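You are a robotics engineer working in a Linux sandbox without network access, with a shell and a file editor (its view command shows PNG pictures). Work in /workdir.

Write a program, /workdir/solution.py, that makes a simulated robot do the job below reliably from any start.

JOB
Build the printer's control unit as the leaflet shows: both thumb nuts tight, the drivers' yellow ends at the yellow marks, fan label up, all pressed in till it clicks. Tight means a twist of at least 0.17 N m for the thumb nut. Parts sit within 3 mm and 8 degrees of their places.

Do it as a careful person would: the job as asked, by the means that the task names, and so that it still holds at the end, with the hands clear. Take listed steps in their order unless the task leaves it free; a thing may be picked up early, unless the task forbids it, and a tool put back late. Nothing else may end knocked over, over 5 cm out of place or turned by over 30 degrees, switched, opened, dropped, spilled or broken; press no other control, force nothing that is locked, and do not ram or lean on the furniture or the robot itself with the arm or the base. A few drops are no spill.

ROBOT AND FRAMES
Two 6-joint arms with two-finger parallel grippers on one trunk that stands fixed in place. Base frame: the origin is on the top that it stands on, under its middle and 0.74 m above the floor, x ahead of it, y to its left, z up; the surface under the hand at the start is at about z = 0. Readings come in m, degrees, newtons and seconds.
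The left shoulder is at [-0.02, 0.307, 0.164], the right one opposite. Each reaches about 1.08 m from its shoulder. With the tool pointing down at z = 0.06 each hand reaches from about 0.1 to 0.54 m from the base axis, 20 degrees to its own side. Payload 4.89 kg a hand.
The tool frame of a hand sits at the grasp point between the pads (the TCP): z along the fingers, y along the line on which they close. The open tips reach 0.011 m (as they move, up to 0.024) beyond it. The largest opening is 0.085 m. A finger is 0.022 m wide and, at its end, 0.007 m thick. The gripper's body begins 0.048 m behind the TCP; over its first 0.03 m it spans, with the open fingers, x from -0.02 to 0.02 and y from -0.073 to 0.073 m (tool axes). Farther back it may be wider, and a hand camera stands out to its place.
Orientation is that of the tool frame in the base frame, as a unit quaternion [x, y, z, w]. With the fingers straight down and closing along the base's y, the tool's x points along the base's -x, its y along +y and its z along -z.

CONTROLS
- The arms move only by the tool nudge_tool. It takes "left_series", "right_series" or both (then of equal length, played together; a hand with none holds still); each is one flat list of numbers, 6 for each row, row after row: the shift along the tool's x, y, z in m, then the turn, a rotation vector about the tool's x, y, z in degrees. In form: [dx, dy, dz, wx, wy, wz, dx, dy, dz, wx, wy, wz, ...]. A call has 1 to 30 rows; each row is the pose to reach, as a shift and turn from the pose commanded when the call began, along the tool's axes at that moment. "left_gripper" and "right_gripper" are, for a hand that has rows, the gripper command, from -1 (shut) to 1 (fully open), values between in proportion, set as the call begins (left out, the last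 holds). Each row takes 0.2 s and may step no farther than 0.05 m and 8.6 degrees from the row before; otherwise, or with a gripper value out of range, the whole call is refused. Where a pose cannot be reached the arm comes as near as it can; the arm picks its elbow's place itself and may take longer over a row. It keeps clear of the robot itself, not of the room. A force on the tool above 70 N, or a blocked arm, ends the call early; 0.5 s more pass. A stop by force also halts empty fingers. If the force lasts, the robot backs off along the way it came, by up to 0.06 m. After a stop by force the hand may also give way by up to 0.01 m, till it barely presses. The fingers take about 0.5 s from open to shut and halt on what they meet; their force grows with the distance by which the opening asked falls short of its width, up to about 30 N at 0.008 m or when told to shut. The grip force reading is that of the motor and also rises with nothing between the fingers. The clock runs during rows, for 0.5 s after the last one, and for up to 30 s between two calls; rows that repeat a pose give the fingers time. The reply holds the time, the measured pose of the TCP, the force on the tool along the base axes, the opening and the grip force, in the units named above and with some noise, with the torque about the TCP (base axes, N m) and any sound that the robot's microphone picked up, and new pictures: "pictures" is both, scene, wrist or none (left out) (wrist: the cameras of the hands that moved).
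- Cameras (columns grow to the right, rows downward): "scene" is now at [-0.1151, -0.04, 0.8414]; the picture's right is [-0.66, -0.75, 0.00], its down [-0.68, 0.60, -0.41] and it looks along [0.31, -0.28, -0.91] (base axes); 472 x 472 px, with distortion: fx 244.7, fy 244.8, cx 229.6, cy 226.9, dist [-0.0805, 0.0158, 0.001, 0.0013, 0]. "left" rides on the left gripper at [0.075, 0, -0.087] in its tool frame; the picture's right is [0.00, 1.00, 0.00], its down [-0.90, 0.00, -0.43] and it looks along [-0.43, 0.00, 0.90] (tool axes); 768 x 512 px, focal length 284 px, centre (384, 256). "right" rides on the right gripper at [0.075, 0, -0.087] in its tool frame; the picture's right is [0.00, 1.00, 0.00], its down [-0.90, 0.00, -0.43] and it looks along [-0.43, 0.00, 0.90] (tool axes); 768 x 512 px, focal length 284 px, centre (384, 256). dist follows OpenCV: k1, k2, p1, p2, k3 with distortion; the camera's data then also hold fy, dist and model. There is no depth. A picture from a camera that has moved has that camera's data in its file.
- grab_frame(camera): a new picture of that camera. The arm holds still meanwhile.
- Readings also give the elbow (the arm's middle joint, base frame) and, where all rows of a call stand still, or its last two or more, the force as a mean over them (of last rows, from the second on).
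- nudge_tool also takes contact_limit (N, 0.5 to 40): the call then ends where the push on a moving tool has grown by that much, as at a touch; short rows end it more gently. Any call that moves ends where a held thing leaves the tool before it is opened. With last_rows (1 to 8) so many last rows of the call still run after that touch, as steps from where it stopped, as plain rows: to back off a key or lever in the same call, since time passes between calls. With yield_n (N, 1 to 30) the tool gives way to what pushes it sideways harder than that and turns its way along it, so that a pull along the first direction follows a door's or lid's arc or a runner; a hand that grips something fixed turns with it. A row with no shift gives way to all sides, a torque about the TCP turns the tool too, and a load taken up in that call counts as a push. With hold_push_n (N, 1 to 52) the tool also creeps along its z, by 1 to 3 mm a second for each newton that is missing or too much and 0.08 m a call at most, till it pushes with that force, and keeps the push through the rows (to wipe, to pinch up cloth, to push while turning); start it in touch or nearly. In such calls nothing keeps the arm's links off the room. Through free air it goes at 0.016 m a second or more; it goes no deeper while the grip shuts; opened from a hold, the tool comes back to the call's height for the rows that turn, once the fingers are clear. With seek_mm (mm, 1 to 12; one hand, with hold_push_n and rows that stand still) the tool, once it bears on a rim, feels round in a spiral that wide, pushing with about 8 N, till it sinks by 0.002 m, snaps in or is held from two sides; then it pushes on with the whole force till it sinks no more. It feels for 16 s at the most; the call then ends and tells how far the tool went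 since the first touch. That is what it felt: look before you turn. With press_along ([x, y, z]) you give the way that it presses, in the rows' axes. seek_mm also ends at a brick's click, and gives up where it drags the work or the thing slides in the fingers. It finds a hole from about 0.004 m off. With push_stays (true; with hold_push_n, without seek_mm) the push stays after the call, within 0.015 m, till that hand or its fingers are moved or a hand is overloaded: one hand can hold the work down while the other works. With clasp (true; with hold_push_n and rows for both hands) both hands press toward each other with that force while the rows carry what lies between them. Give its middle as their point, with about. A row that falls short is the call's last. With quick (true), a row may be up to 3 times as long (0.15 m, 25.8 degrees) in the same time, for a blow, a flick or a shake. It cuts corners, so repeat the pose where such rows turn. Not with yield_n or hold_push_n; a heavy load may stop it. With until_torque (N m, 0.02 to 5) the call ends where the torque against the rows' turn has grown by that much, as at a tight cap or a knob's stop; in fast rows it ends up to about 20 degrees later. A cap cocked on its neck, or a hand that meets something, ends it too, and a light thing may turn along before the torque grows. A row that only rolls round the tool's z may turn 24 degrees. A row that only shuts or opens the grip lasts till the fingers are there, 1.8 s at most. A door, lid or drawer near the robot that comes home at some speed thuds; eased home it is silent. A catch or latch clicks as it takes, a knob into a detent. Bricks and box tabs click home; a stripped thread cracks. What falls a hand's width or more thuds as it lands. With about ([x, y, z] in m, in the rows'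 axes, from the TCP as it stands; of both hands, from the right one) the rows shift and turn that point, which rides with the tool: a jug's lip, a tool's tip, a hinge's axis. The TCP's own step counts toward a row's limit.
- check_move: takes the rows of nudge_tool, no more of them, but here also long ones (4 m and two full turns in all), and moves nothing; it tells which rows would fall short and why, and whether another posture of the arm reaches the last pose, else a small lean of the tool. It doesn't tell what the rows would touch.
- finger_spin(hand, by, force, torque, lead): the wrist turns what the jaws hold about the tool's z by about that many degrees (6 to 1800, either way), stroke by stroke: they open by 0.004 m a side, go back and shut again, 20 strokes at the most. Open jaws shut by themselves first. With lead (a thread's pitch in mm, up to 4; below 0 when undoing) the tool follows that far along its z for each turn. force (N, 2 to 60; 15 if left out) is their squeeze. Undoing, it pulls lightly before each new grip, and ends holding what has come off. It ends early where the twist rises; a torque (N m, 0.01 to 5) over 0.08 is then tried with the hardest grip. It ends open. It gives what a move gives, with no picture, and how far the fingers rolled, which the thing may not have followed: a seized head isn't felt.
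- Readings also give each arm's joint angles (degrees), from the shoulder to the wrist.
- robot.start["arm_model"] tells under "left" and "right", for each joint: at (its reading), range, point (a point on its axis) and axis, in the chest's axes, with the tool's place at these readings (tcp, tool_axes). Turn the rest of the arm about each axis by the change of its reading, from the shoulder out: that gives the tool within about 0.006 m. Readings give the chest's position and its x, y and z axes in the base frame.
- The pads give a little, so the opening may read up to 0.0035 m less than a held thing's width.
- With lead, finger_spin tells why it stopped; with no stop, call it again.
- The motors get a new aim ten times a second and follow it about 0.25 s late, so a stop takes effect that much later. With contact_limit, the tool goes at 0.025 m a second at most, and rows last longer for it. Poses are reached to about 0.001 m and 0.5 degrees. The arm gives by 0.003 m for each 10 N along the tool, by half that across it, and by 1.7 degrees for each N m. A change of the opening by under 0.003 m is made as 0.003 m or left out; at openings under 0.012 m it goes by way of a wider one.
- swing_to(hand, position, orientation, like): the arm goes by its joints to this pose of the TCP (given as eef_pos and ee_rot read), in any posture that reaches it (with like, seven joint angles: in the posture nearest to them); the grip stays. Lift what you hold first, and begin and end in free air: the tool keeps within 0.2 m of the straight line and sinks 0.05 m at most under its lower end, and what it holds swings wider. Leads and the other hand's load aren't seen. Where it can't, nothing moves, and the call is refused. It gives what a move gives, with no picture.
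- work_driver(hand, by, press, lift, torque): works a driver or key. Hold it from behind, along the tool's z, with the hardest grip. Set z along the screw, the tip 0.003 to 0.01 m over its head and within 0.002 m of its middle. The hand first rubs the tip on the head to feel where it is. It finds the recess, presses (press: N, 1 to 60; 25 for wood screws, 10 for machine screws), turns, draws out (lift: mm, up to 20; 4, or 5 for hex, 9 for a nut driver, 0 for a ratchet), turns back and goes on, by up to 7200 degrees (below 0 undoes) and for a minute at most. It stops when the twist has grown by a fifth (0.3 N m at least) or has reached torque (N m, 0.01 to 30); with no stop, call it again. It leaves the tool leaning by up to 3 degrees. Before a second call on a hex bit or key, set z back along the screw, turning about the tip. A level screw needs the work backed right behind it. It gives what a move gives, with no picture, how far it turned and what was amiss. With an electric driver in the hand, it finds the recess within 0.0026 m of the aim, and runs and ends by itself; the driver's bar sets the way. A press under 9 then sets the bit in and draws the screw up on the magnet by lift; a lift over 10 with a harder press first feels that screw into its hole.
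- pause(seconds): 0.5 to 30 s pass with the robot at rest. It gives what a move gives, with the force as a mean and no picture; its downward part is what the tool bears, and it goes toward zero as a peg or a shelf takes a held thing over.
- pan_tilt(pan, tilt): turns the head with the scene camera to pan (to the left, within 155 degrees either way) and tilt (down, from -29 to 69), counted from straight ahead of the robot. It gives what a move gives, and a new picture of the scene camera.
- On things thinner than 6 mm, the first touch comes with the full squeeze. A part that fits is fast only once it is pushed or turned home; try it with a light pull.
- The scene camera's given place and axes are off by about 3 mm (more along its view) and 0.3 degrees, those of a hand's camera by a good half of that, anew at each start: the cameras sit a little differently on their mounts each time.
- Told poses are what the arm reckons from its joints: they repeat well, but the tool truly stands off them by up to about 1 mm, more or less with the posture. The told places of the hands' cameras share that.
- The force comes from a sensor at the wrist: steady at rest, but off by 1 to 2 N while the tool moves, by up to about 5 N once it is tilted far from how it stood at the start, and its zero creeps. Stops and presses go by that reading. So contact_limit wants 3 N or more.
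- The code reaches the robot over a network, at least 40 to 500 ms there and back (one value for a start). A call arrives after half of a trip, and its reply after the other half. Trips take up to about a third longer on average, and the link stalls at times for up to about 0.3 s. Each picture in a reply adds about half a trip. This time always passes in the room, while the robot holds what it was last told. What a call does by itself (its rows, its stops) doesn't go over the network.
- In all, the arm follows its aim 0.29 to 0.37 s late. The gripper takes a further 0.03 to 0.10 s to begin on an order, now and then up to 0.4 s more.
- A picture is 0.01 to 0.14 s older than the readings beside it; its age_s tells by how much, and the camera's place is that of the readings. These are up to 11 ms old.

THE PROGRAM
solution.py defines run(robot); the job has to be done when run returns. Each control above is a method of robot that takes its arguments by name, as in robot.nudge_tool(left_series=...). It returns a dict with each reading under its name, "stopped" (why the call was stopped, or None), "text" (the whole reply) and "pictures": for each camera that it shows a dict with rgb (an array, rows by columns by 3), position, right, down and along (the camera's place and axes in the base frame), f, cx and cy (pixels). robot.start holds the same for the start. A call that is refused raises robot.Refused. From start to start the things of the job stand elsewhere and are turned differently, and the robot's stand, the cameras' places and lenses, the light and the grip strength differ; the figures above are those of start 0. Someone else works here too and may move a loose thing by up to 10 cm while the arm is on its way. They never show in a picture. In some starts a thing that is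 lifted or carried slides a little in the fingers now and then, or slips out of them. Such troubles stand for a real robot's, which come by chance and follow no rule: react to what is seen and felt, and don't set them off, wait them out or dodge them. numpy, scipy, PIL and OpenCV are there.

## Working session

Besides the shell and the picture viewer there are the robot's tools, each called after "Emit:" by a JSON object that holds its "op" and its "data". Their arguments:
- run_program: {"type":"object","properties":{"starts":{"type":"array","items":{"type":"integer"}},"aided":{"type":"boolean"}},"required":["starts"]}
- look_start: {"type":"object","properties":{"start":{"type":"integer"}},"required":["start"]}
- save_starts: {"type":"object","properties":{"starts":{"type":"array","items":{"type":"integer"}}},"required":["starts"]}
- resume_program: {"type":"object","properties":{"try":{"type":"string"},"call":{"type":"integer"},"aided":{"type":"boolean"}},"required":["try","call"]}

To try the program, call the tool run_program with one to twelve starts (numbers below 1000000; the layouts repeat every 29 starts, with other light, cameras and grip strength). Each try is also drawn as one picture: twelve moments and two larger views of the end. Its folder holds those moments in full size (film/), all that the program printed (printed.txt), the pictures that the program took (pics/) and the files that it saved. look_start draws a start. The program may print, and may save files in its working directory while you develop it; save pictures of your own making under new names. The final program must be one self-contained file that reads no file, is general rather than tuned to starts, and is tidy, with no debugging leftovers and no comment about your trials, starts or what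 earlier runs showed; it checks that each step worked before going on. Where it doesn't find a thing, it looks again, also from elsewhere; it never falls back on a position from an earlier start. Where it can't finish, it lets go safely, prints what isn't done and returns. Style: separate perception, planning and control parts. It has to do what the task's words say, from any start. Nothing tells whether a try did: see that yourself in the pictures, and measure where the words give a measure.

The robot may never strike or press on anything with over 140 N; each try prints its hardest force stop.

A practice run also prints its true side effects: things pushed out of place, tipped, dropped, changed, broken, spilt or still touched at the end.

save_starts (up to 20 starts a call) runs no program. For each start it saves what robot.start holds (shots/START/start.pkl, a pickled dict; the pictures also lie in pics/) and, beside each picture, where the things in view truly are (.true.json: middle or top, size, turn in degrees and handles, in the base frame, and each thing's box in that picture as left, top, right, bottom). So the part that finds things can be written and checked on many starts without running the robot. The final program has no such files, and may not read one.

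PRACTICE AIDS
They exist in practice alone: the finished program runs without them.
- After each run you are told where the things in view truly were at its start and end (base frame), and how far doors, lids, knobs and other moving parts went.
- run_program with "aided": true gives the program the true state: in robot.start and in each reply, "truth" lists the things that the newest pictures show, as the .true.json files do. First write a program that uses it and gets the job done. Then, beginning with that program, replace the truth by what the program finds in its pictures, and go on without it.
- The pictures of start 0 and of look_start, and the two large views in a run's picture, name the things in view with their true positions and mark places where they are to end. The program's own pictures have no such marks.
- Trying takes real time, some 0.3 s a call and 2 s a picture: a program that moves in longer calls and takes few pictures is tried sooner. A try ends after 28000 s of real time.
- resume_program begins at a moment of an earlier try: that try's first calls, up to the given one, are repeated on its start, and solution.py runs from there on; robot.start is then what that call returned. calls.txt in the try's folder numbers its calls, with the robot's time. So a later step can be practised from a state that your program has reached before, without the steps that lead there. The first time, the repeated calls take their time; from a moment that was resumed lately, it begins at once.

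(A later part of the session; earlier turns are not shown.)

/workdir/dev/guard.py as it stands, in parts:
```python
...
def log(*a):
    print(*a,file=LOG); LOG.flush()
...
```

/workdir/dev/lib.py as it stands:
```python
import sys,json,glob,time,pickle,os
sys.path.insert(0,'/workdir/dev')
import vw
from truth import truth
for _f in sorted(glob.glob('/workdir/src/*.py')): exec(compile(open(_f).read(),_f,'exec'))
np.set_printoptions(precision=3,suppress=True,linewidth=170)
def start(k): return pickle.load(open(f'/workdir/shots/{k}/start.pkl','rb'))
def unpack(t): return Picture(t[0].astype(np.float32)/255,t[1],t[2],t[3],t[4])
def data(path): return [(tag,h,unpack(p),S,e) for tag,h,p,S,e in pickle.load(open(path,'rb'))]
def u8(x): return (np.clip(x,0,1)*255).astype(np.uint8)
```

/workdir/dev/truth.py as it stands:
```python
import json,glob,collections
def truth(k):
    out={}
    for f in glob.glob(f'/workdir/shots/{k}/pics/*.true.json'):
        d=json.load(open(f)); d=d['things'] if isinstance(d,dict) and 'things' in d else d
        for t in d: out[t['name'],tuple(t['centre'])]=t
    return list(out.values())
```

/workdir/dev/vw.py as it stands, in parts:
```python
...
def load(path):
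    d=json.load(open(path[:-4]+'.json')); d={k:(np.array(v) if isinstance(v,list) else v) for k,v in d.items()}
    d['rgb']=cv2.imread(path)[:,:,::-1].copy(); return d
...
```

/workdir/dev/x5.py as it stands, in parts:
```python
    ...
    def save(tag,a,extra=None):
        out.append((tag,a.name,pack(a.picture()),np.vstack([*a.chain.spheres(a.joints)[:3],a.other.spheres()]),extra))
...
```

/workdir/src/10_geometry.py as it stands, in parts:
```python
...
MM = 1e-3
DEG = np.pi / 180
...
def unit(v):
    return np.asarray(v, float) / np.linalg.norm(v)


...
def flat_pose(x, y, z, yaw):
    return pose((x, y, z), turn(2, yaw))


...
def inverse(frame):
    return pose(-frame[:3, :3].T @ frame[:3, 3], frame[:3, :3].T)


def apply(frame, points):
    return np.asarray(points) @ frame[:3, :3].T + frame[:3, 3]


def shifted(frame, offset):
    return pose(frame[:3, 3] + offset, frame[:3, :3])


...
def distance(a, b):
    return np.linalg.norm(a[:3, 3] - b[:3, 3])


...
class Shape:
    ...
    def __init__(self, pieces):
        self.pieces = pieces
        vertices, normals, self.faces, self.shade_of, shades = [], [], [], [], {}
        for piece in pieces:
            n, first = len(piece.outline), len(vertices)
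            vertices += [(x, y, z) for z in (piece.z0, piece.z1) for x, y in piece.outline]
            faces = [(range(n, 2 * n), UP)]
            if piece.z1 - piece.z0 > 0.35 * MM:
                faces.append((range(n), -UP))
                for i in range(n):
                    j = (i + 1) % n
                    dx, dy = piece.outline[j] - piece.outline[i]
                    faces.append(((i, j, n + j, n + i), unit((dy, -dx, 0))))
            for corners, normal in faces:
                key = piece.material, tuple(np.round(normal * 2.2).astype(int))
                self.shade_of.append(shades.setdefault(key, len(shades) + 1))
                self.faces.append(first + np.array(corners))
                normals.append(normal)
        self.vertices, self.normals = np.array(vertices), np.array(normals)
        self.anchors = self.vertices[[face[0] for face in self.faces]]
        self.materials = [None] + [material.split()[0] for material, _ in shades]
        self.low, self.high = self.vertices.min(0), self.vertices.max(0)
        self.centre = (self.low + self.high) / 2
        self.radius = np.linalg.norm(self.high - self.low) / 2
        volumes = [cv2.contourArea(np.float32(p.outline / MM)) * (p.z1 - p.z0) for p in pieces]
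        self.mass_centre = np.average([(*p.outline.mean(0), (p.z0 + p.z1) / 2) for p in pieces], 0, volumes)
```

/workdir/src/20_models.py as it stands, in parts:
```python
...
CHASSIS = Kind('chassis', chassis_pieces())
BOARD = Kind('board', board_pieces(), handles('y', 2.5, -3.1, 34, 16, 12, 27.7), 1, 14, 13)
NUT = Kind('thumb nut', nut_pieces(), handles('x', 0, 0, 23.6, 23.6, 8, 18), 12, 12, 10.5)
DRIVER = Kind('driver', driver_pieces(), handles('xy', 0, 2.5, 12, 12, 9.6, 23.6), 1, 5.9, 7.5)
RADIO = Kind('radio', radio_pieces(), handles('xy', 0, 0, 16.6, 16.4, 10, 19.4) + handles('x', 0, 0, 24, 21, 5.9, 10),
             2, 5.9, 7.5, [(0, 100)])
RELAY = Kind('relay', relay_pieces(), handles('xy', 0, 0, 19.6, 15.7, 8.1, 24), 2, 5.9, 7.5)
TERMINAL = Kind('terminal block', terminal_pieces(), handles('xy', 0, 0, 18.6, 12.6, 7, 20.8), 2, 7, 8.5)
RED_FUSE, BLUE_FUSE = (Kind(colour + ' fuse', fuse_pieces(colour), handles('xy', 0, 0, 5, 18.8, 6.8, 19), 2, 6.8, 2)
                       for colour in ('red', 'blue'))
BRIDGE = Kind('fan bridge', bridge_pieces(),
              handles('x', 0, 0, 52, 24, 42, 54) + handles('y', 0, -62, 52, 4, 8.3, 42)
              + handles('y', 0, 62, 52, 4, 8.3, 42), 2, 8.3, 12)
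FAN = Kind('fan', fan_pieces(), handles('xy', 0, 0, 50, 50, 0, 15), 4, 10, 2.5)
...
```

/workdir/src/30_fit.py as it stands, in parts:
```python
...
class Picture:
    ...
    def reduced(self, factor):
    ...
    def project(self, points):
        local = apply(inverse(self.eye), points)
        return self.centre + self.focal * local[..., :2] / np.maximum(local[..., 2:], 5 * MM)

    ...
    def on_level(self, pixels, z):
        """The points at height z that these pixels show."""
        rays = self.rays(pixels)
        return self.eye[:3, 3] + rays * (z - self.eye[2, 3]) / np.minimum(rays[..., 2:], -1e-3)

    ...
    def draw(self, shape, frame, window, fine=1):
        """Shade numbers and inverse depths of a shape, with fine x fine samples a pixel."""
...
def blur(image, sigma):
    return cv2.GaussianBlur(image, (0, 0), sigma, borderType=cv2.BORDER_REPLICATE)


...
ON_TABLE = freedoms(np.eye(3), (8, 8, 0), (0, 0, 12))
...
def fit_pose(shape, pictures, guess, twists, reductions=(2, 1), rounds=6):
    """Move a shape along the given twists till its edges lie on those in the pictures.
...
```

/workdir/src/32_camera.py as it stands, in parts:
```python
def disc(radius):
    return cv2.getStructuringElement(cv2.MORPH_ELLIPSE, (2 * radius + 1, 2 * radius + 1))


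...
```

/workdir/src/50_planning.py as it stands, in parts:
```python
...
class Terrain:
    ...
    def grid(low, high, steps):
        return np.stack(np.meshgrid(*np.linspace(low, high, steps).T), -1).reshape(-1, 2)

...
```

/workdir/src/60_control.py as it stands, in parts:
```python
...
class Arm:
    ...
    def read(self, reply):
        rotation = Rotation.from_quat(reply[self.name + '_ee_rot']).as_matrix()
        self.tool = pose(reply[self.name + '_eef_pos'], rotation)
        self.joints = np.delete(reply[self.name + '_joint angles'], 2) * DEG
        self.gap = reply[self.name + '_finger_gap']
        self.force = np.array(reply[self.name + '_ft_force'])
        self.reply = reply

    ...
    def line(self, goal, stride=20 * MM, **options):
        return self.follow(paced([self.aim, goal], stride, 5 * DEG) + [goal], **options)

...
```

View /workdir/start0/pics/000_scene.png

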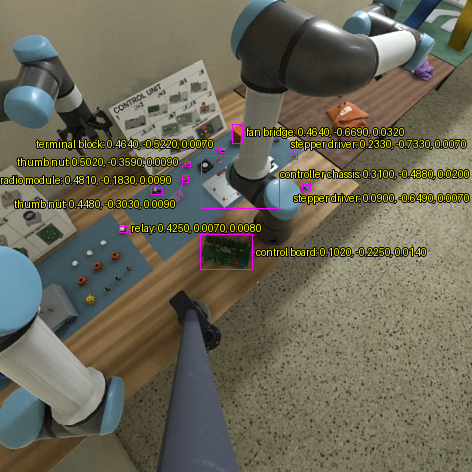

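```bash
cd /workdir && cat > dev/t20.py <<'E'
exec(open('/workdir/dev/lib.py').read())
D=data('/workdir/runs/009_start3/data.pkl')
ims=[u8(p.reduced(2).rgb) for tag,h,p,S,e in D if tag=='survey']
vw.save('sv',vw.grid(ims,3))
E
python dev/t20.py; tail -5 runs/009_start3/calls.log | cut -c1-400; ls runs/009_start3 | head -20
```

```text
    right_ft_force: [-0.7, 1.0, 0.4]
    right_mean force: [-0.74, 0.78, 0.27]
    right_torque: [-0.14, -0.1, 0.01]
    right_finger_gap: 0.0853
    right_grasp_force: 0.1
calls.log
calls.txt
data.pkl
film
film.png
log.txt
pics
printed.txt
solution.py
```

View /workdir/v/sv.png

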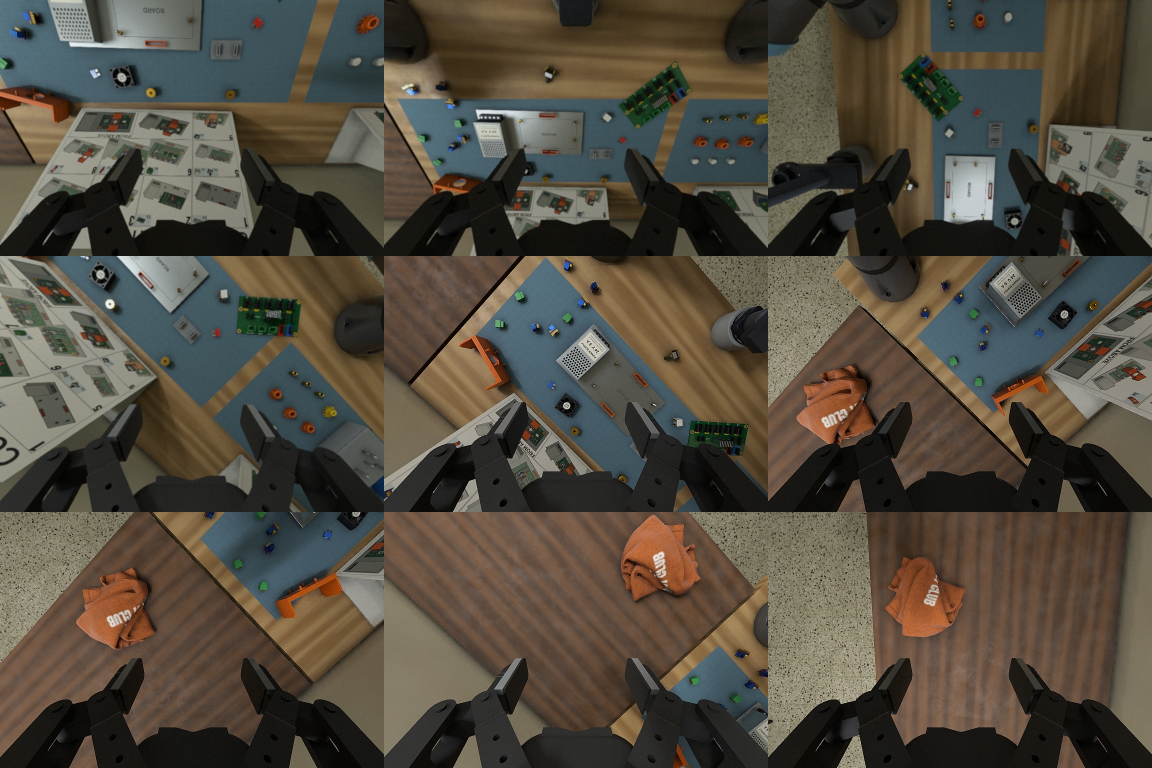

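```bash
cd /workdir && cat > dev/t21.py <<'E'
exec(open('/workdir/dev/lib.py').read())
def logc(rgb):
    L=np.log(rgb+0.02); return np.stack([L[...,0]-L[...,1],L[...,2]-L[...,1],L.mean(-1)],-1)
for path in sorted(glob.glob('/workdir/runs/00[89]_start*/data.pkl'))[:10]:
    D=data(path); res={'left':[],'right':[]}
    for tag,h,p,S,e in D:
        F=logc(p.reduced(2).rgb)[p.reduced(2).usable]
        m=np.array([-0.24,0.11])
        for r in (0.13,0.08,0.05,0.04):
            s=np.linalg.norm(F[:,:2]-m,axis=1)<r
            if s.sum()<10: break
            m=F[s,:2].mean(0)
        if s.sum()>6000: res[h].append((*m,np.median(F[s,2])))
    print(path[14:25],*[f"{h} n={len(v)} mean {np.mean(v,0)} sd {np.std(v,0)} |" for h,v in res.items() if v])
E
python dev/t21.py
```

```text
008_start0/ left n=4 mean [-0.222  0.05  -1.067] sd [0.001 0.002 0.068] | right n=14 mean [-0.206  0.043 -1.008] sd [0.002 0.005 0.067] |
008_start1/ left n=6 mean [-0.242  0.052 -1.102] sd [0.002 0.003 0.041] | right n=12 mean [-0.223  0.039 -1.01 ] sd [0.005 0.013 0.13 ] |
009_start10 left n=4 mean [-0.212  0.053 -1.091] sd [0.    0.003 0.019] | right n=14 mean [-0.251  0.073 -0.876] sd [0.002 0.005 0.088] |
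009_start2/ left n=4 mean [-0.252  0.093 -1.119] sd [0.001 0.003 0.052] | right n=13 mean [-0.28   0.122 -0.892] sd [0.003 0.006 0.068] |
009_start3/ left n=5 mean [-0.273  0.08  -1.136] sd [0.003 0.002 0.056] | right n=13 mean [-0.256  0.107 -1.035] sd [0.004 0.003 0.123] |
009_start4/ left n=9 mean [-0.246  0.138 -0.92 ] sd [0.003 0.005 0.038] | right n=8 mean [-0.276  0.171 -0.969] sd [0.003 0.002 0.047] |
009_start6/ left n=4 mean [-0.229  0.046 -1.052] sd [0.    0.001 0.025] | right n=16 mean [-0.249  0.038 -0.912] sd [0.003 0.006 0.082] |
009_start7/ left n=6 mean [-0.236  0.059 -1.102] sd [0.002 0.002 0.036] | right n=10 mean [-0.222  0.069 -0.975] sd [0.002 0.005 0.095] |
009_start8/ left n=4 mean [-0.229  0.059 -0.964] sd [0.002 0.002 0.06 ] | right n=12 mean [-0.257  0.088 -0.935] sd [0.003 0.005 0.102] |
009_start9/ left n=4 mean [-0.275  0.117 -1.023] sd [0.001 0.002 0.021] | right n=15 mean [-0.233  0.097 -0.814] sd [0.003 0.004 0.076] |
```

```bash
cd /workdir && cat > dev/t22.py <<'E'
exec(open('/workdir/dev/lib.py').read())
def logc(rgb):
    L=np.log(rgb+0.02); return np.stack([L[...,0]-L[...,1],L[...,2]-L[...,1],L.mean(-1)],-1)
rng=np.random.default_rng(0); X=[]
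for path in sorted(glob.glob('/workdir/runs/00[89]_start*/data.pkl'))[:10]:
    D=data(path); res={'left':[],'right':[]}; Fs=[]
    for tag,h,p,S,e in D:
        q=p.reduced(2); F=logc(q.rgb)
        uv=np.stack(np.meshgrid(np.arange(q.size[0]),np.arange(q.size[1])),-1); P=q.on_level(uv,0)
        ok=q.usable&(P[...,0]>0)&(P[...,0]<0.49)&(P[...,1]>-1)&(P[...,1]<0.45)
        F=F[ok]; m=np.array([-0.24,0.11])
        for r in (0.13,0.08,0.05,0.04):
            s=np.linalg.norm(F[:,:2]-m,axis=1)<r
            if s.sum()<10: break
            m=F[s,:2].mean(0)
        if s.sum()>4000: res[h].append(m); Fs.append((h,F,np.median(F[s,2])))
    for h,F,l in Fs:
        d=np.append(np.mean(res[h],0)-(-0.24,0.08),l+1.0)
        X.append((F-d)[rng.choice(len(F),1500)])
X=np.vstack(X); print(X.shape)
mu=np.array([[-0.24,0.08,-1],[-0.24,0.08,-1.5],[0.2,-0.35,-0.9],[0.28,-0.55,-1.1],[0.3,-0.22,-1.2],[0.25,-0.45,-1.6]]); C=np.array([np.diag([.003,.003,.05])]*len(mu)); w=np.ones(len(mu)+1)/(len(mu)+1)
for it in range(60):
    P=[]
    for k in range(len(mu)):
        d=X-mu[k]; P.append(w[k]*np.exp(-0.5*np.sum(d@np.linalg.inv(C[k])*d,1))/np.sqrt(np.linalg.det(2*np.pi*C[k])))
    P.append(np.full(len(X),0.2*0.25)); P=np.array(P); P/=P.sum(0)
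    w=P.mean(1)
    for k in range(len(mu)):
        mu[k]=P[k]@X/P[k].sum(); d=X-mu[k]; C[k]=(d.T*P[k])@d/P[k].sum()
for k in range(len(mu)):
    s=np.sqrt(np.diag(C[k])); R=C[k]/s/s[:,None]
    print(round(w[k],3),mu[k],s,'corr',np.array([R[0,1],R[0,2],R[1,2]]))
print(w[-1])
H=np.histogram2d(X[:,1],X[:,0],bins=200,range=[[-1,0.5],[-0.75,0.75]])[0]
H2=np.histogram2d(X[:,2],X[:,0],bins=200,range=[[-3,0],[-0.75,0.75]])[0]
H3=np.histogram2d(X[:,2],X[:,1],bins=200,range=[[-3,0],[-1,0.5]])[0]
im=np.hstack([np.log1p(h)/np.log1p(h).max() for h in (H,H2,H3)])
vw.save('h',cv2.resize(np.dstack([u8(im)]*3),None,fx=1.5,fy=1.5,interpolation=0))
E
python dev/t22.py
```

```text
(271500, 3)
0.325 [-0.241  0.082 -0.987] [0.01  0.009 0.093] corr [0.105 0.171 0.339]
0.113 [-0.224  0.05  -1.31 ] [0.023 0.032 0.228] corr [-0.199 -0.159  0.656]
0.049 [ 0.2   -0.325 -0.783] [0.032 0.063 0.152] corr [-0.881 -0.722  0.557]
0.111 [ 0.229 -0.412 -0.885] [0.023 0.033 0.133] corr [-0.805 -0.844  0.775]
0.066 [ 0.239 -0.218 -1.123] [0.029 0.038 0.12 ] corr [-0.902  0.062 -0.006]
0.08 [ 0.248 -0.45  -1.252] [0.019 0.041 0.22 ] corr [-0.624 -0.467  0.632]
0.2561019820600622
```

View /workdir/v/h.png

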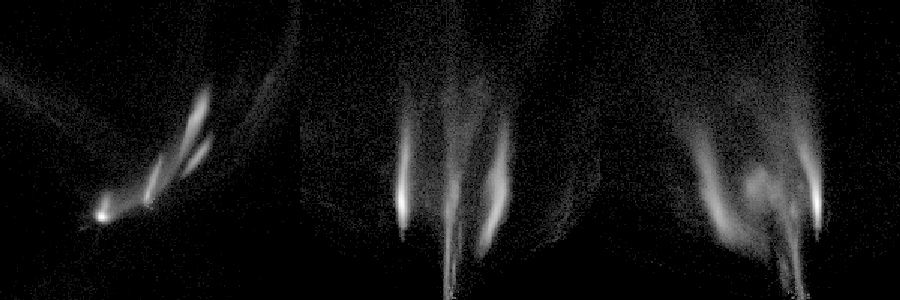

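```bash
cd /workdir && cat > src/34_colour.py <<'E'


# =============================================================================
# Perception: colours, and searching for parts by them
# =============================================================================

class Colour(namedtuple('Colour', 'red blue light saturation hue shading')):
    """Logs of red and of blue over green, the log of the lightness, and three spreads."""

    def density(self, logs):
        axis = unit((self.red, self.blue)).tolist()
        red, blue, light = logs[..., 0] - self.red, logs[..., 1] - self.blue, logs[..., 2] - self.light
        squares = (((red * axis[0] + blue * axis[1]) / self.saturation) ** 2
                   + ((blue * axis[0] - red * axis[1]) / self.hue) ** 2 + (light / self.shading) ** 2)
        return np.exp(-np.minimum(squares, 80) / 2) / ((2 * np.pi) ** 1.5 * self.saturation * self.hue * self.shading)


TABLE_COLOURS = (Colour(-0.24, 0.08, -1.0, 0.025, 0.025, 0.2), Colour(-0.22, 0.04, -1.45, 0.035, 0.04, 0.3),
                 Colour(0.22, -0.385, -0.87, 0.075, 0.025, 0.2), Colour(0.25, -0.46, -1.35, 0.06, 0.028, 0.3),
                 Colour(0.24, -0.22, -1.17, 0.06, 0.022, 0.25))
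MATERIAL_COLOURS = {
    'black': Colour(0.01, -0.01, -2.5, 0.15, 0.15, 0.5), 'white': Colour(0.01, -0.03, -0.6, 0.08, 0.06, 0.4),
    'steel': Colour(0.01, -0.03, -0.9, 0.08, 0.06, 0.6), 'brass': Colour(0.2, -0.75, -1.1, 0.3, 0.1, 0.5),
    'yellow': Colour(0.15, -1.1, -1.1, 0.35, 0.12, 0.5), 'copper': Colour(0.3, -0.5, -1.2, 0.3, 0.3, 0.5),
    'orange': Colour(0.8, -0.8, -1.4, 0.3, 0.15, 0.5), 'red': Colour(1.1, 0.0, -1.3, 0.35, 0.15, 0.5),
    'green': Colour(-0.6, -0.5, -1.3, 0.25, 0.12, 0.5), 'pcb': Colour(-0.8, -0.55, -1.9, 0.3, 0.15, 0.5),
    'blue': Colour(-0.65, 0.5, -1.2, 0.25, 0.12, 0.5), 'navy': Colour(-0.5, 0.6, -1.9, 0.3, 0.2, 0.5),
    'purple': Colour(0.3, 0.5, -2.0, 0.3, 0.25, 0.5)}
ANY_COLOUR = 0.08


def colour_logs(rgb):
    red, green, blue = np.moveaxis(np.log(rgb + np.float32(0.02)), -1, 0)
    return np.stack([red - green, blue - green, (red + green + blue) / 3], -1)


def colour_cast(logs):
    """The shift that brings a sample of pixels nearest to the colours of the table."""
    cast = np.zeros(3, np.float32)
    for widening in (3, 3, 2, 2, 1.5, 1, 1):
        colours = [c._replace(saturation=c.saturation * widening, hue=c.hue * widening) for c in TABLE_COLOURS]
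        shares = np.array([colour.density(logs - cast) for colour in colours])
        shares /= shares.sum(0) + 1
        shares /= np.array([[colour.saturation * colour.hue] for colour in colours]) / 1e-3
        offsets = sum(share @ (logs - colour[:3]) for share, colour in zip(shares, colours))
        cast = np.float32(offsets / (shares.sum() + 5))
    return cast


class Colouring:
    """What the colours of a picture's pixels say they show."""

    def __init__(self, picture):
        self.picture, self.known = picture, {}
        self.logs = colour_logs(blur(picture.rgb, 0.5))
        self.logs -= colour_cast(self.logs[picture.usable][::37])
        self.table = sum(colour.density(self.logs) for colour in TABLE_COLOURS) / len(TABLE_COLOURS)

    def evidence(self, material):
        """The log odds of each pixel for a material (None: the table) against any other thing."""
        if material not in self.known:
            if material in MATERIAL_COLOURS:
                density = 0.9 * MATERIAL_COLOURS[material].density(self.logs) + 0.1 * ANY_COLOUR
            else:
                density = 0.5 * self.table + 0.15 * ANY_COLOUR
            odds = np.log(density / (0.05 * self.table + ANY_COLOUR))
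            self.known[material] = np.float32(np.clip(odds, -3, 2 if material in MATERIAL_COLOURS else 0)
                                              * self.picture.usable)
        return self.known[material]

    def bare(self):
        """The pixels that surely show bare table."""
        bare = np.uint8((self.table > ANY_COLOUR) & self.picture.usable)
        return cv2.morphologyEx(cv2.medianBlur(bare, 3), cv2.MORPH_OPEN, disc(2)) > 0

    def scores(self, shape, frame, shifts):
        """The evidence for a shape with bare table round it, in square metres, at each shift."""
        picture, centre = self.picture, apply(frame, shape.centre)
        window = picture.window(shape, frame, 5)
        if min(window[2] - window[0], window[3] - window[1]) < 8:
            return np.zeros(len(shifts))
        shades, _ = picture.draw(shape, frame, window)
        near = cv2.dilate(shades, disc(4)) > 0
        stride = int(np.sqrt(near.sum() / 700)) + 1
        rows, columns = np.nonzero(near[::stride, ::stride])
        shades = shades[rows * stride, columns * stride]
        moves = np.round(picture.project(centre + shifts) - picture.project(centre)).astype(int)
        columns = np.clip(columns * stride + window[0] + moves[:, :1], 0, picture.size[0] - 1)
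        rows = np.clip(rows * stride + window[1] + moves[:, 1:], 0, picture.size[1] - 1)
        materials = np.array([str(material) for material in shape.materials])[shades]
        total = sum(self.evidence(material)[rows[:, materials == material], columns[:, materials == material]].sum(1)
                    for material in np.unique(materials))
        return total * (stride * apply(inverse(picture.eye), centre)[2] / picture.focal) ** 2


Sighting = namedtuple('Sighting', 'kind frame score likeness')


def likely_poses(kind, colourings, place, reach, count):
    """The resting poses near a place (x, y, z) for which the colours speak most."""
    steps = np.linspace(-reach, reach, 2 * int(np.clip(reach / (0.1 * kind.shape.radius), 3, 12)) + 1)
    shifts = np.array([(x, y, 0) for x in steps for y in steps])
    found = []
    for rest in kind.rests:
        period = 2 * np.pi / (len(kind.twins) if rest[2, 2] > 0.99 else 1)
        options = []
        for yaw in np.arange(0, period - 1e-6, (10 if kind.shape.radius > 50 * MM else 20) * DEG):
            frame = flat_pose(*place, yaw) @ rest
            frame[:2, 3] += place[:2] - apply(frame, kind.shape.centre)[:2]
            scores = sum(colouring.scores(kind.shape, frame, shifts) for colouring in colourings)
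            options.append((scores.max(), shifted(frame, shifts[np.argmax(scores)])))
        found += [option for i, option in enumerate(options)
                  if option[0] >= max(options[i - 1][0], options[(i + 1) % len(options)][0])]
    return [frame for _, frame in sorted(found, key=lambda option: -option[0])[:count]]


def sight(kind, colourings, guess, twists=ON_TABLE):
    """Fit a part from a guess, and judge the result by its edges and its colours."""
    pictures = [colouring.picture for colouring in colourings]
    size = max(kind.shape.radius * p.focal / distance(p.eye, guess) for p in pictures)
    frame, likeness = fit_pose(kind.shape, pictures, guess, twists, [f for f in (4, 2) if size > 11 * f] + [1])
    score = np.mean([colouring.scores(kind.shape, frame, np.zeros((1, 3))) for colouring in colourings])
    return Sighting(kind, frame, score / kind.shape.outline_area, likeness)


def search(kind, colourings, place, reach, count=4):
    """The best sighting of a part near a place."""
    sightings = [sight(kind, colourings, frame) for frame in likely_poses(kind, colourings, place, reach, count)]
    return max(sightings, key=lambda sighting: sighting.score + 2 * sighting.likeness)
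E
python - <<'E'
import re
p='/workdir/src/10_geometry.py'; s=open(p).read()
s=s.replace("""        volumes = [""","""        self.outline_area = np.mean((self.high - self.low) * np.roll(self.high - self.low, 1))
        volumes = [""")
open(p,'w').write(s)
E
cat > dev/t23.py <<'E'
exec(open('/workdir/dev/lib.py').read())
K={'controller chassis':[CHASSIS],'control board':[BOARD],'stepper driver':[DRIVER],'terminal block':[TERMINAL],'blade fuse':[RED_FUSE,BLUE_FUSE],'relay':[RELAY],'radio module':[RADIO],'thumb nut':[NUT],'fan bridge':[BRIDGE],'board fan':[FAN]}
for k in sum(K.values(),[]): print(k.name,len(k.rests),len(k.firm_rests),[tuple(np.round(r[2,:3],2).tolist()) for r in k.rests])
out=[]
for path in sorted(glob.glob('/workdir/runs/00[89]_start*/data.pkl'))[int(sys.argv[1])::2]:
    D=data(path)
    for i,(tag,h,p,S,e) in enumerate(D):
        if tag!='close': continue
        t=time.time(); c=Colouring(p)
        s=max((search(k,[c],np.array([*e[1][:2],0]),0.01) for k in K[e[0]]),key=lambda s:s.score)
        cen=apply(s.frame,s.kind.shape.centre)
        out.append((path,i,s.kind.name,s.frame,s.score,s.likeness,(cen-e[1])*1e3,np.degrees(np.arccos(s.frame[2,2])),e[4],time.time()-t))
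pickle.dump(out,open(f'/tmp/fits{sys.argv[1]}.pkl','wb'))
E
export OMP_NUM_THREADS=1; (timeout 500 python dev/t23.py 0 & timeout 500 python dev/t23.py 1 >/dev/null; wait); python - <<'E'
import pickle,numpy as np,collections
np.set_printoptions(precision=2,suppress=True,linewidth=170)
O=sum((pickle.load(open(f'/tmp/fits{i}.pkl','rb')) for i in (0,1)),[])
G=collections.defaultdict(list)
for o in O: G[o[2]].append(o)
for n,v in G.items():
    print(n,len(v),'score',np.percentile([o[4] for o in v],[0,50,100]),'like',np.percentile([o[5] for o in v],[0,50,100]),'err',np.percentile([np.linalg.norm(o[6][:2]) for o in v],[50,100]),'tiltbad',[(round(o[7]),o[8]) for o in v if abs(o[7]-o[8])>3],'t',round(np.mean([o[9] for o in v]),1))
E
```

```text
chassis 1 1 [(0.0, 0.0, 1.0)]
board 1 1 [(0.0, 0.0, 1.0)]
driver 6 6 [(0.0, 0.0, 1.0), (0.0, -0.99, -0.13), (0.0, 0.0, -1.0), (0.0, 0.82, -0.57), (-0.99, 0.0, -0.11), (0.99, 0.0, -0.11)]
terminal block 4 4 [(0.0, 0.0, 1.0), (0.0, 0.0, -1.0), (0.0, 1.0, 0.0), (1.0, 0.0, 0.0)]
red fuse 4 3 [(0.0, 0.0, 1.0), (0.0, 0.0, -1.0), (0.0, 1.0, 0.0), (1.0, 0.0, 0.0)]
blue fuse 4 3 [(0.0, 0.0, 1.0), (0.0, 0.0, -1.0), (0.0, 1.0, 0.0), (1.0, 0.0, 0.0)]
relay 4 4 [(0.0, 0.0, 1.0), (0.0, 0.0, -1.0), (0.0, 1.0, 0.0), (1.0, 0.0, 0.0)]
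radio 4 3 [(0.0, 0.0, 1.0), (0.0, 0.98, -0.17), (0.0, 0.0, -1.0), (-0.96, 0.0, -0.27)]
thumb nut 4 4 [(0.0, 0.0, 1.0), (0.0, 0.0, -1.0), (0.0, 1.0, 0.0), (0.0, 0.86, 0.51)]
fan bridge 4 3 [(0.0, 0.0, 1.0), (0.0, 0.0, -1.0), (0.0, 1.0, 0.0), (1.0, 0.0, 0.0)]
fan 3 3 [(0.0, 0.0, 1.0), (0.0, 0.0, -1.0), (0.0, 1.0, 0.0)]
terminal block 10 score [-1.58  2.38  2.6 ] like [0.5  0.82 0.89] err [ 0.68 10.67] tiltbad [] t 0.5
driver 10 score [-2.31  0.97  1.54] like [0.15 0.71 0.77] err [ 1.25 12.1 ] tiltbad [(98, 0)] t 0.9
fan bridge 5 score [-1.33  0.88  1.7 ] like [0.37 0.81 0.87] err [ 2.02 16.55] tiltbad [(90, 0)] t 1.6
chassis 20 score [2.72 3.41 3.87] like [0.15 0.37 0.49] err [1.73 9.24] tiltbad [] t 2.8
red fuse 8 score [0.61 1.6  2.4 ] like [0.58 0.87 0.93] err [0.88 1.94] tiltbad [] t 0.7
thumb nut 10 score [-2.54  1.49  1.76] like [0.31 0.82 0.94] err [ 1.84 17.38] tiltbad [(90, 0), (59, 0), (90, 0)] t 0.5
board 10 score [-4.42  1.81  2.13] like [0.06 0.65 0.72] err [ 1.75 13.69] tiltbad [] t 2.9
radio 10 score [-1.08  0.89  1.13] like [0.43 0.84 0.89] err [ 1.68 14.53] tiltbad [] t 0.9
blue fuse 10 score [-1.82  2.81  3.34] like [0.84 0.86 0.92] err [ 2.08 11.07] tiltbad [] t 0.7
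relay 10 score [-3.03  2.08  2.2 ] like [0.18 0.94 0.98] err [1.93 3.91] tiltbad [(180, 90)] t 0.6
fan 3 score [3.59 3.84 3.84] like [0.75 0.79 0.87] err [1.31 2.41] tiltbad [] t 0.9/workdir/dev/t23.py:12: RuntimeWarning: invalid value encountered in arccos
  out.append((path,i,s.kind.name,s.frame,s.score,s.likeness,(cen-e[1])*1e3,np.degrees(np.arccos(s.frame[2,2])),e[4],time.time()-t))
/workdir/dev/t23.py:12: RuntimeWarning: invalid value encountered in arccos
  out.append((path,i,s.kind.name,s.frame,s.score,s.likeness,(cen-e[1])*1e3,np.degrees(np.arccos(s.frame[2,2])),e[4],time.time()-t))
```

```bash
cd /workdir && cat >> dev/lib.py <<'E'
KINDS={k.name:k for k in (CHASSIS,BOARD,NUT,DRIVER,RADIO,RELAY,TERMINAL,RED_FUSE,BLUE_FUSE,BRIDGE,FAN)}
def tile(p,shape,frame,size=150,text='',margin=1.25,edges=True):
    l,t,r,b=p.window(shape,frame,2,clip=False); h=int(max(r-l,b-t)*margin/2)+2; cu,cv=(l+r)//2,(t+b)//2
    w=(cu-h,cv-h,cu+h,cv+h); f=max(1,int(np.ceil(size/(2*h))))
    M=np.array([[f,0,-w[0]*f+(f-1)/2],[0,f,-w[1]*f+(f-1)/2]],float)
    im=cv2.warpAffine(u8(p.rgb**0.8),M,(2*h*f,2*h*f),flags=cv2.INTER_CUBIC)
    if edges:
        sh,_=p.draw(shape,frame,w,f); e=(sh!=np.roll(sh,1,0))|(sh!=np.roll(sh,1,1))
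        im[e]=(im[e]*0.45+np.array([255,0,255])*0.55).astype(np.uint8)
    im=cv2.resize(im,(size,size),interpolation=cv2.INTER_AREA)
    cv2.putText(im,text,(2,10),0,0.35,(255,255,0),1); return im
E
cat > dev/t24.py <<'E'
exec(open('/workdir/dev/lib.py').read())
O=sum((pickle.load(open(f'/tmp/fits{i}.pkl','rb')) for i in (0,1)),[])
ims=[]; cache={}
for o in O:
    if np.linalg.norm(o[6][:2])>4.5 or o[4]<0.3:
        if o[0] not in cache: cache={o[0]:data(o[0])}
        p=cache[o[0]][o[1]][2]
        ims.append(tile(p,KINDS[o[2]].shape,o[3],180,f'{o[0][23:25]} {o[2][:6]} {o[4]:.1f} {o[5]:.2f} {np.linalg.norm(o[6][:2]):.0f}',2.5 if 'chas' not in o[2] else 1.1))
vw.save('a',vw.grid(ims,6))
E
python dev/t24.py
```

```text
(no output)
```

View /workdir/v/a.png

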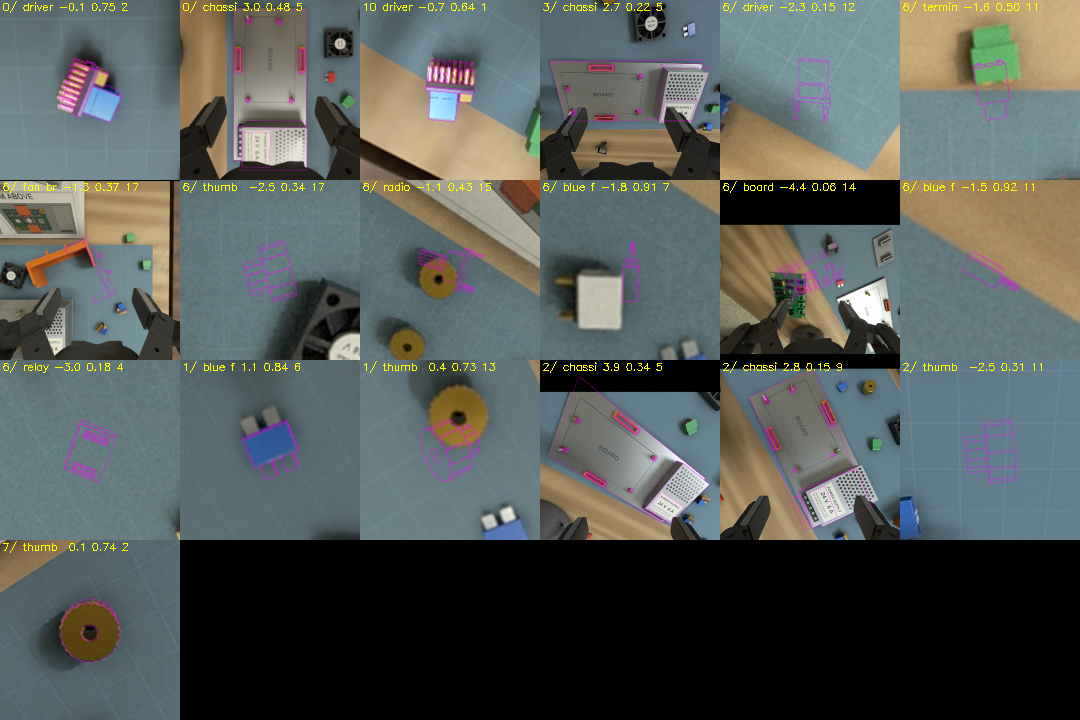

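```bash
cd /workdir && cat > dev/t25.py <<'E'
exec(open('/workdir/dev/lib.py').read())
import collections
O=sum((pickle.load(open(f'/tmp/fits{i}.pkl','rb')) for i in (0,1)),[])
cache={}; X=collections.defaultdict(list); rng=np.random.default_rng(0)
for o in O:
    if np.linalg.norm(o[6][:2])<5 and 'start6' not in o[0] and o[5]>0.3:
        if o[0] not in cache: cache={o[0]:data(o[0])}
        p=cache[o[0]][o[1]][2]; c=Colouring(p); sh=KINDS[o[2]].shape
        s,_=p.draw(sh,o[3],(0,0,*p.size)); M=np.array([str(m) for m in sh.materials])
        for m in set(M[1:]):
            mask=(M==m)[s]&p.usable
            er=cv2.erode(np.uint8(mask),np.ones((3,3)))>0
            F=c.logs[er if er.sum()>15 else mask]
            if len(F)>3: X[m].append(F[rng.choice(len(F),300)])
ims=[]
for m,v in X.items():
    F=np.vstack(v); mu=np.median(F,0); ax=unit(mu[:2]); a=(F[:,:2]-mu[:2])@ax; b=(F[:,:2]-mu[:2])@[-ax[1],ax[0]]
    print(m,len(v),mu,'along',np.percentile(a,[5,25,75,95]),'across',np.percentile(b,[5,25,75,95]),'l',np.percentile(F[:,2],[5,25,75,95]))
    H=np.histogram2d(F[:,1],F[:,0],bins=75,range=[[-2,1],[-1.5,1.5]])[0]
    H2=np.histogram2d(-F[:,2],F[:,:2]@ax,bins=75,range=[[-0.5,3.5],[-0.5,2.5]])[0]
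    im=np.dstack([u8(np.hstack([np.log1p(h)/np.log1p(h).max() for h in (H,H2)]))]*3); im=cv2.resize(im,None,fx=2,fy=2,interpolation=0)
    cv2.circle(im,(75,100),2,(255,0,0),-1); cv2.circle(im,(75-12,104),2,(0,255,255),-1); cv2.line(im,(175,0),(175,150),(255,0,0)); cv2.putText(im,m,(2,12),0,0.45,(255,255,0)); im[:,-1]=80; im[-1]=80; ims.append(im)
vw.save('a',vw.grid(ims,4))
E
python dev/t25.py
```

```text
green 18 [-0.666 -0.581 -1.395] along [-0.236 -0.101  0.124  0.592] across [-0.113 -0.026  0.027  0.14 ] l [-2.752 -2.036 -1.028 -0.92 ]
copper 9 [ 0.167 -0.462 -1.329] along [-0.354 -0.101  0.098  0.337] across [-0.291 -0.085  0.146  0.289] l [-2.3   -1.781 -0.949 -0.794]
navy 9 [-0.673  0.597 -1.38 ] along [-0.531 -0.268  0.134  0.242] across [-0.203  0.026  0.098  0.158] l [-2.345 -1.713 -0.679 -0.475]
yellow 18 [ 0.163 -1.306 -1.108] along [-0.792 -0.482  0.4    1.075] across [-0.106 -0.041  0.051  0.073] l [-1.8   -1.422 -0.863 -0.654]
purple 9 [ 0.256  0.519 -1.194] along [-0.349 -0.212  0.171  0.368] across [-0.097 -0.046  0.047  0.118] l [-1.795 -1.613 -0.879 -0.583]
black 59 [ 0.009 -0.074 -1.987] along [-0.142 -0.056  0.091  0.496] across [-0.181 -0.031  0.041  0.173] l [-3.306 -2.454 -1.613 -1.079]
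brass 55 [ 0.182 -0.674 -1.407] along [-0.525 -0.17   0.187  0.603] across [-0.073 -0.03   0.025  0.065] l [-2.145 -1.687 -1.039 -0.679]
open 12 [ 0.218 -0.467 -1.593] along [-0.658 -0.447  0.252  0.672] across [-0.183 -0.138  0.032  0.31 ] l [-2.415 -2.032 -1.399 -1.225]
orange 17 [ 0.674 -0.652 -1.426] along [-0.85  -0.36   0.264  0.637] across [-0.348 -0.13   0.069  0.157] l [-2.218 -1.725 -1.149 -0.831]
steel 46 [ 0.007 -0.078 -1.058] along [-0.067 -0.03   0.057  0.135] across [-0.05  -0.012  0.019  0.058] l [-2.    -1.237 -0.803 -0.437]
white 25 [ 0.017 -0.073 -0.342] along [-0.047 -0.011  0.018  0.097] across [-0.016 -0.004  0.005  0.032] l [-0.876 -0.424 -0.31  -0.209]
red 17 [ 1.422 -0.292 -1.591] along [-0.595 -0.226  0.073  0.351] across [-0.19  -0.057  0.033  0.097] l [-2.323 -1.822 -1.494 -1.346]
pcb 9 [-0.725 -0.588 -1.89 ] along [-0.545 -0.198  0.265  0.762] across [-0.412 -0.122  0.06   0.174] l [-2.763 -2.202 -1.692 -1.316]
blue 16 [-0.673  0.616 -1.355] along [-0.411 -0.178  0.102  0.252] across [-0.102 -0.044  0.057  0.186] l [-2.016 -1.654 -1.217 -1.144]
```

View /workdir/v/a.png

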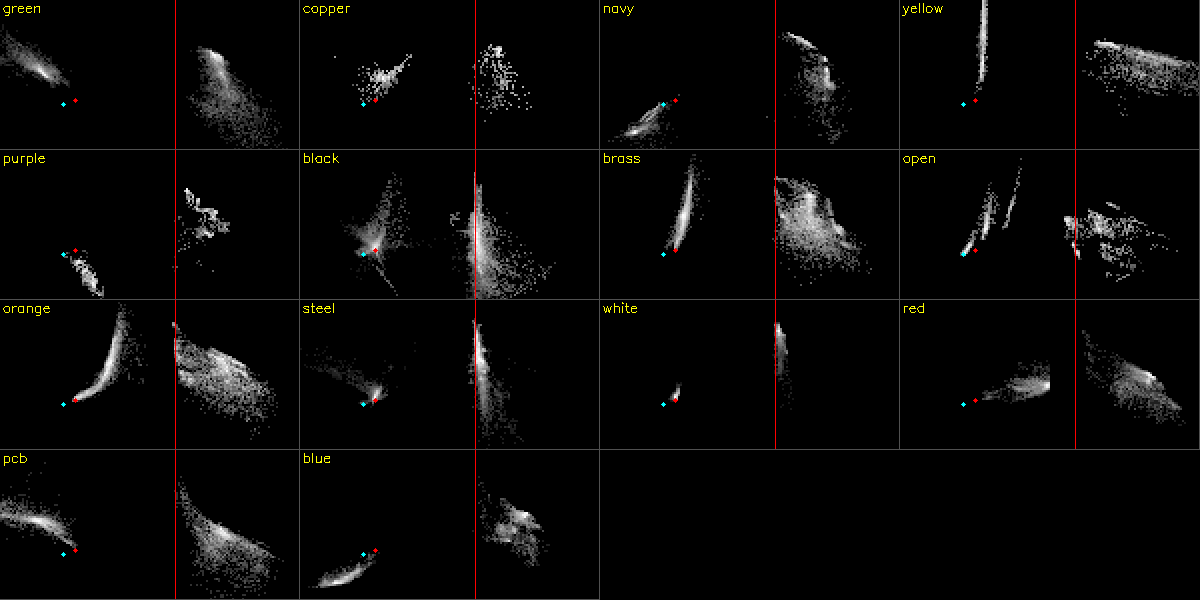

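```bash
cd /workdir && cat > dev/t26.py <<'E'
exec(open('/workdir/dev/lib.py').read())
import collections
O=sum((pickle.load(open(f'/tmp/fits{i}.pkl','rb')) for i in (0,1)),[])
cache={}; X=collections.defaultdict(list); rng=np.random.default_rng(0)
def feats(L):
    g=L[...,2]-(L[...,0]+L[...,1])/3; R,G,B=np.exp(g+L[...,0])-.02,np.exp(g)-.02,(np.exp(g+L[...,1])-.02)*1.07
    m=(R+G+B)/3+0.03; return np.stack([(R-(G+B)/2)/m*0.87,(B-G)/m*0.75,np.log(m)],-1)
for o in O:
    if np.linalg.norm(o[6][:2])<5 and 'start6' not in o[0] and o[5]>0.3:
        if o[0] not in cache: cache={o[0]:data(o[0])}
        p=cache[o[0]][o[1]][2]; c=Colouring(p); sh=KINDS[o[2]].shape
        s,_=p.draw(sh,o[3],(0,0,*p.size)); M=np.array([str(m) for m in sh.materials])
        for m in set(M[1:]):
            mask=(M==m)[s]&p.usable
            er=cv2.erode(np.uint8(mask),np.ones((3,3)))>0
            F=c.logs[er if er.sum()>15 else mask]
            if len(F)>3: X[m].append(feats(F[rng.choice(len(F),300)]))
        b=c.bare(); D=np.array([k.density(c.logs[b][::50]) for k in TABLE_COLOURS]).argmax(0)
        for i in range(5): X[f't{i}'].append(feats(c.logs[b][::50][D==i]))
for m,v in X.items():
    F=np.vstack(v); mu=np.median(F,0); ax=unit(mu[:2]); a=(F[:,:2]-mu[:2])@ax; b=(F[:,:2]-mu[:2])@[-ax[1],ax[0]]
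    print(m,len(F),mu,'along',np.percentile(a,[5,25,75,95]),'across',np.percentile(b,[5,25,75,95]),'l',np.percentile(F[:,2],[5,25,75,95]))
E
python dev/t26.py
```

```text
copper 2700 [ 0.294 -0.246 -1.239] along [-0.366 -0.111  0.131  0.375] across [-0.178 -0.055  0.097  0.224] l [-2.123 -1.655 -0.897 -0.732]
green 5400 [-0.338 -0.414 -1.284] along [-0.162 -0.062  0.07   0.316] across [-0.054 -0.024  0.032  0.123] l [-2.494 -1.88  -0.94  -0.843]
t0 158189 [-0.249  0.114 -0.952] along [-0.023 -0.008  0.006  0.015] across [-0.01  -0.004  0.005  0.013] l [-1.15  -1.025 -0.896 -0.828]
t1 52234 [-0.209  0.07  -1.366] along [-0.066 -0.02   0.016  0.034] across [-0.026 -0.01   0.012  0.031] l [-1.753 -1.486 -1.261 -1.099]
t2 84850 [ 0.33  -0.205 -0.809] along [-0.147 -0.051  0.029  0.062] across [-0.015 -0.005  0.009  0.02 ] l [-1.022 -0.9   -0.715 -0.605]
t3 48965 [ 0.393 -0.244 -1.216] along [-0.066 -0.021  0.022  0.06 ] across [-0.017 -0.007  0.007  0.018] l [-1.727 -1.398 -1.083 -0.982]
t4 28302 [ 0.273 -0.102 -1.102] along [-0.112 -0.039  0.035  0.071] across [-0.019 -0.006  0.006  0.014] l [-1.384 -1.178 -1.038 -0.923]
black 17700 [ 0.006 -0.012 -1.888] along [-0.135 -0.051  0.077  0.39 ] across [-0.11  -0.017  0.038  0.173] l [-3.014 -2.307 -1.531 -0.994]
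purple 2700 [-0.068  0.41  -1.094] along [-0.196 -0.107  0.097  0.23 ] across [-0.089 -0.047  0.038  0.099] l [-1.688 -1.499 -0.823 -0.539]
yellow 5400 [ 0.561 -0.636 -0.81 ] along [-0.432 -0.235  0.132  0.276] across [-0.047 -0.021  0.024  0.043] l [-1.471 -1.138 -0.678 -0.573]
brass 16500 [ 0.393 -0.367 -1.293] along [-0.428 -0.123  0.128  0.338] across [-0.045 -0.006  0.029  0.061] l [-1.963 -1.537 -0.951 -0.595]
navy 2700 [-0.702  0.591 -1.152] along [-0.515 -0.253  0.093  0.157] across [-0.106  0.     0.062  0.108] l [-2.032 -1.476 -0.573 -0.405]
open 3600 [ 0.353 -0.243 -1.468] along [-0.657 -0.435  0.207  0.609] across [-0.084 -0.05   0.018  0.269] l [-2.287 -1.909 -1.297 -1.109]
orange 5100 [ 0.854 -0.274 -1.213] along [-0.844 -0.323  0.185  0.398] across [-0.064 -0.03   0.028  0.065] l [-1.912 -1.5   -0.971 -0.746]
white 7500 [ 0.017 -0.006 -0.307] along [-0.041 -0.009  0.014  0.101] across [-0.034 -0.009  0.005  0.027] l [-0.836 -0.386 -0.275 -0.175]
steel 13800 [ 0.01  -0.01  -1.007] along [-0.069 -0.03   0.058  0.122] across [-0.04  -0.003  0.008  0.026] l [-1.892 -1.183 -0.755 -0.406]
red 5100 [ 1.378 -0.077 -1.271] along [-0.566 -0.205  0.066  0.259] across [-0.071 -0.019  0.012  0.033] l [-1.848 -1.534 -1.16  -1.101]
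pcb 2700 [-0.371 -0.419 -1.75 ] along [-0.364 -0.141  0.155  0.408] across [-0.184 -0.064  0.045  0.129] l [-2.517 -2.008 -1.575 -1.211]
blue 4800 [-0.71   0.612 -1.154] along [-0.378 -0.156  0.071  0.133] across [-0.031 -0.011  0.016  0.053] l [-1.778 -1.503 -1.005 -0.948]
```

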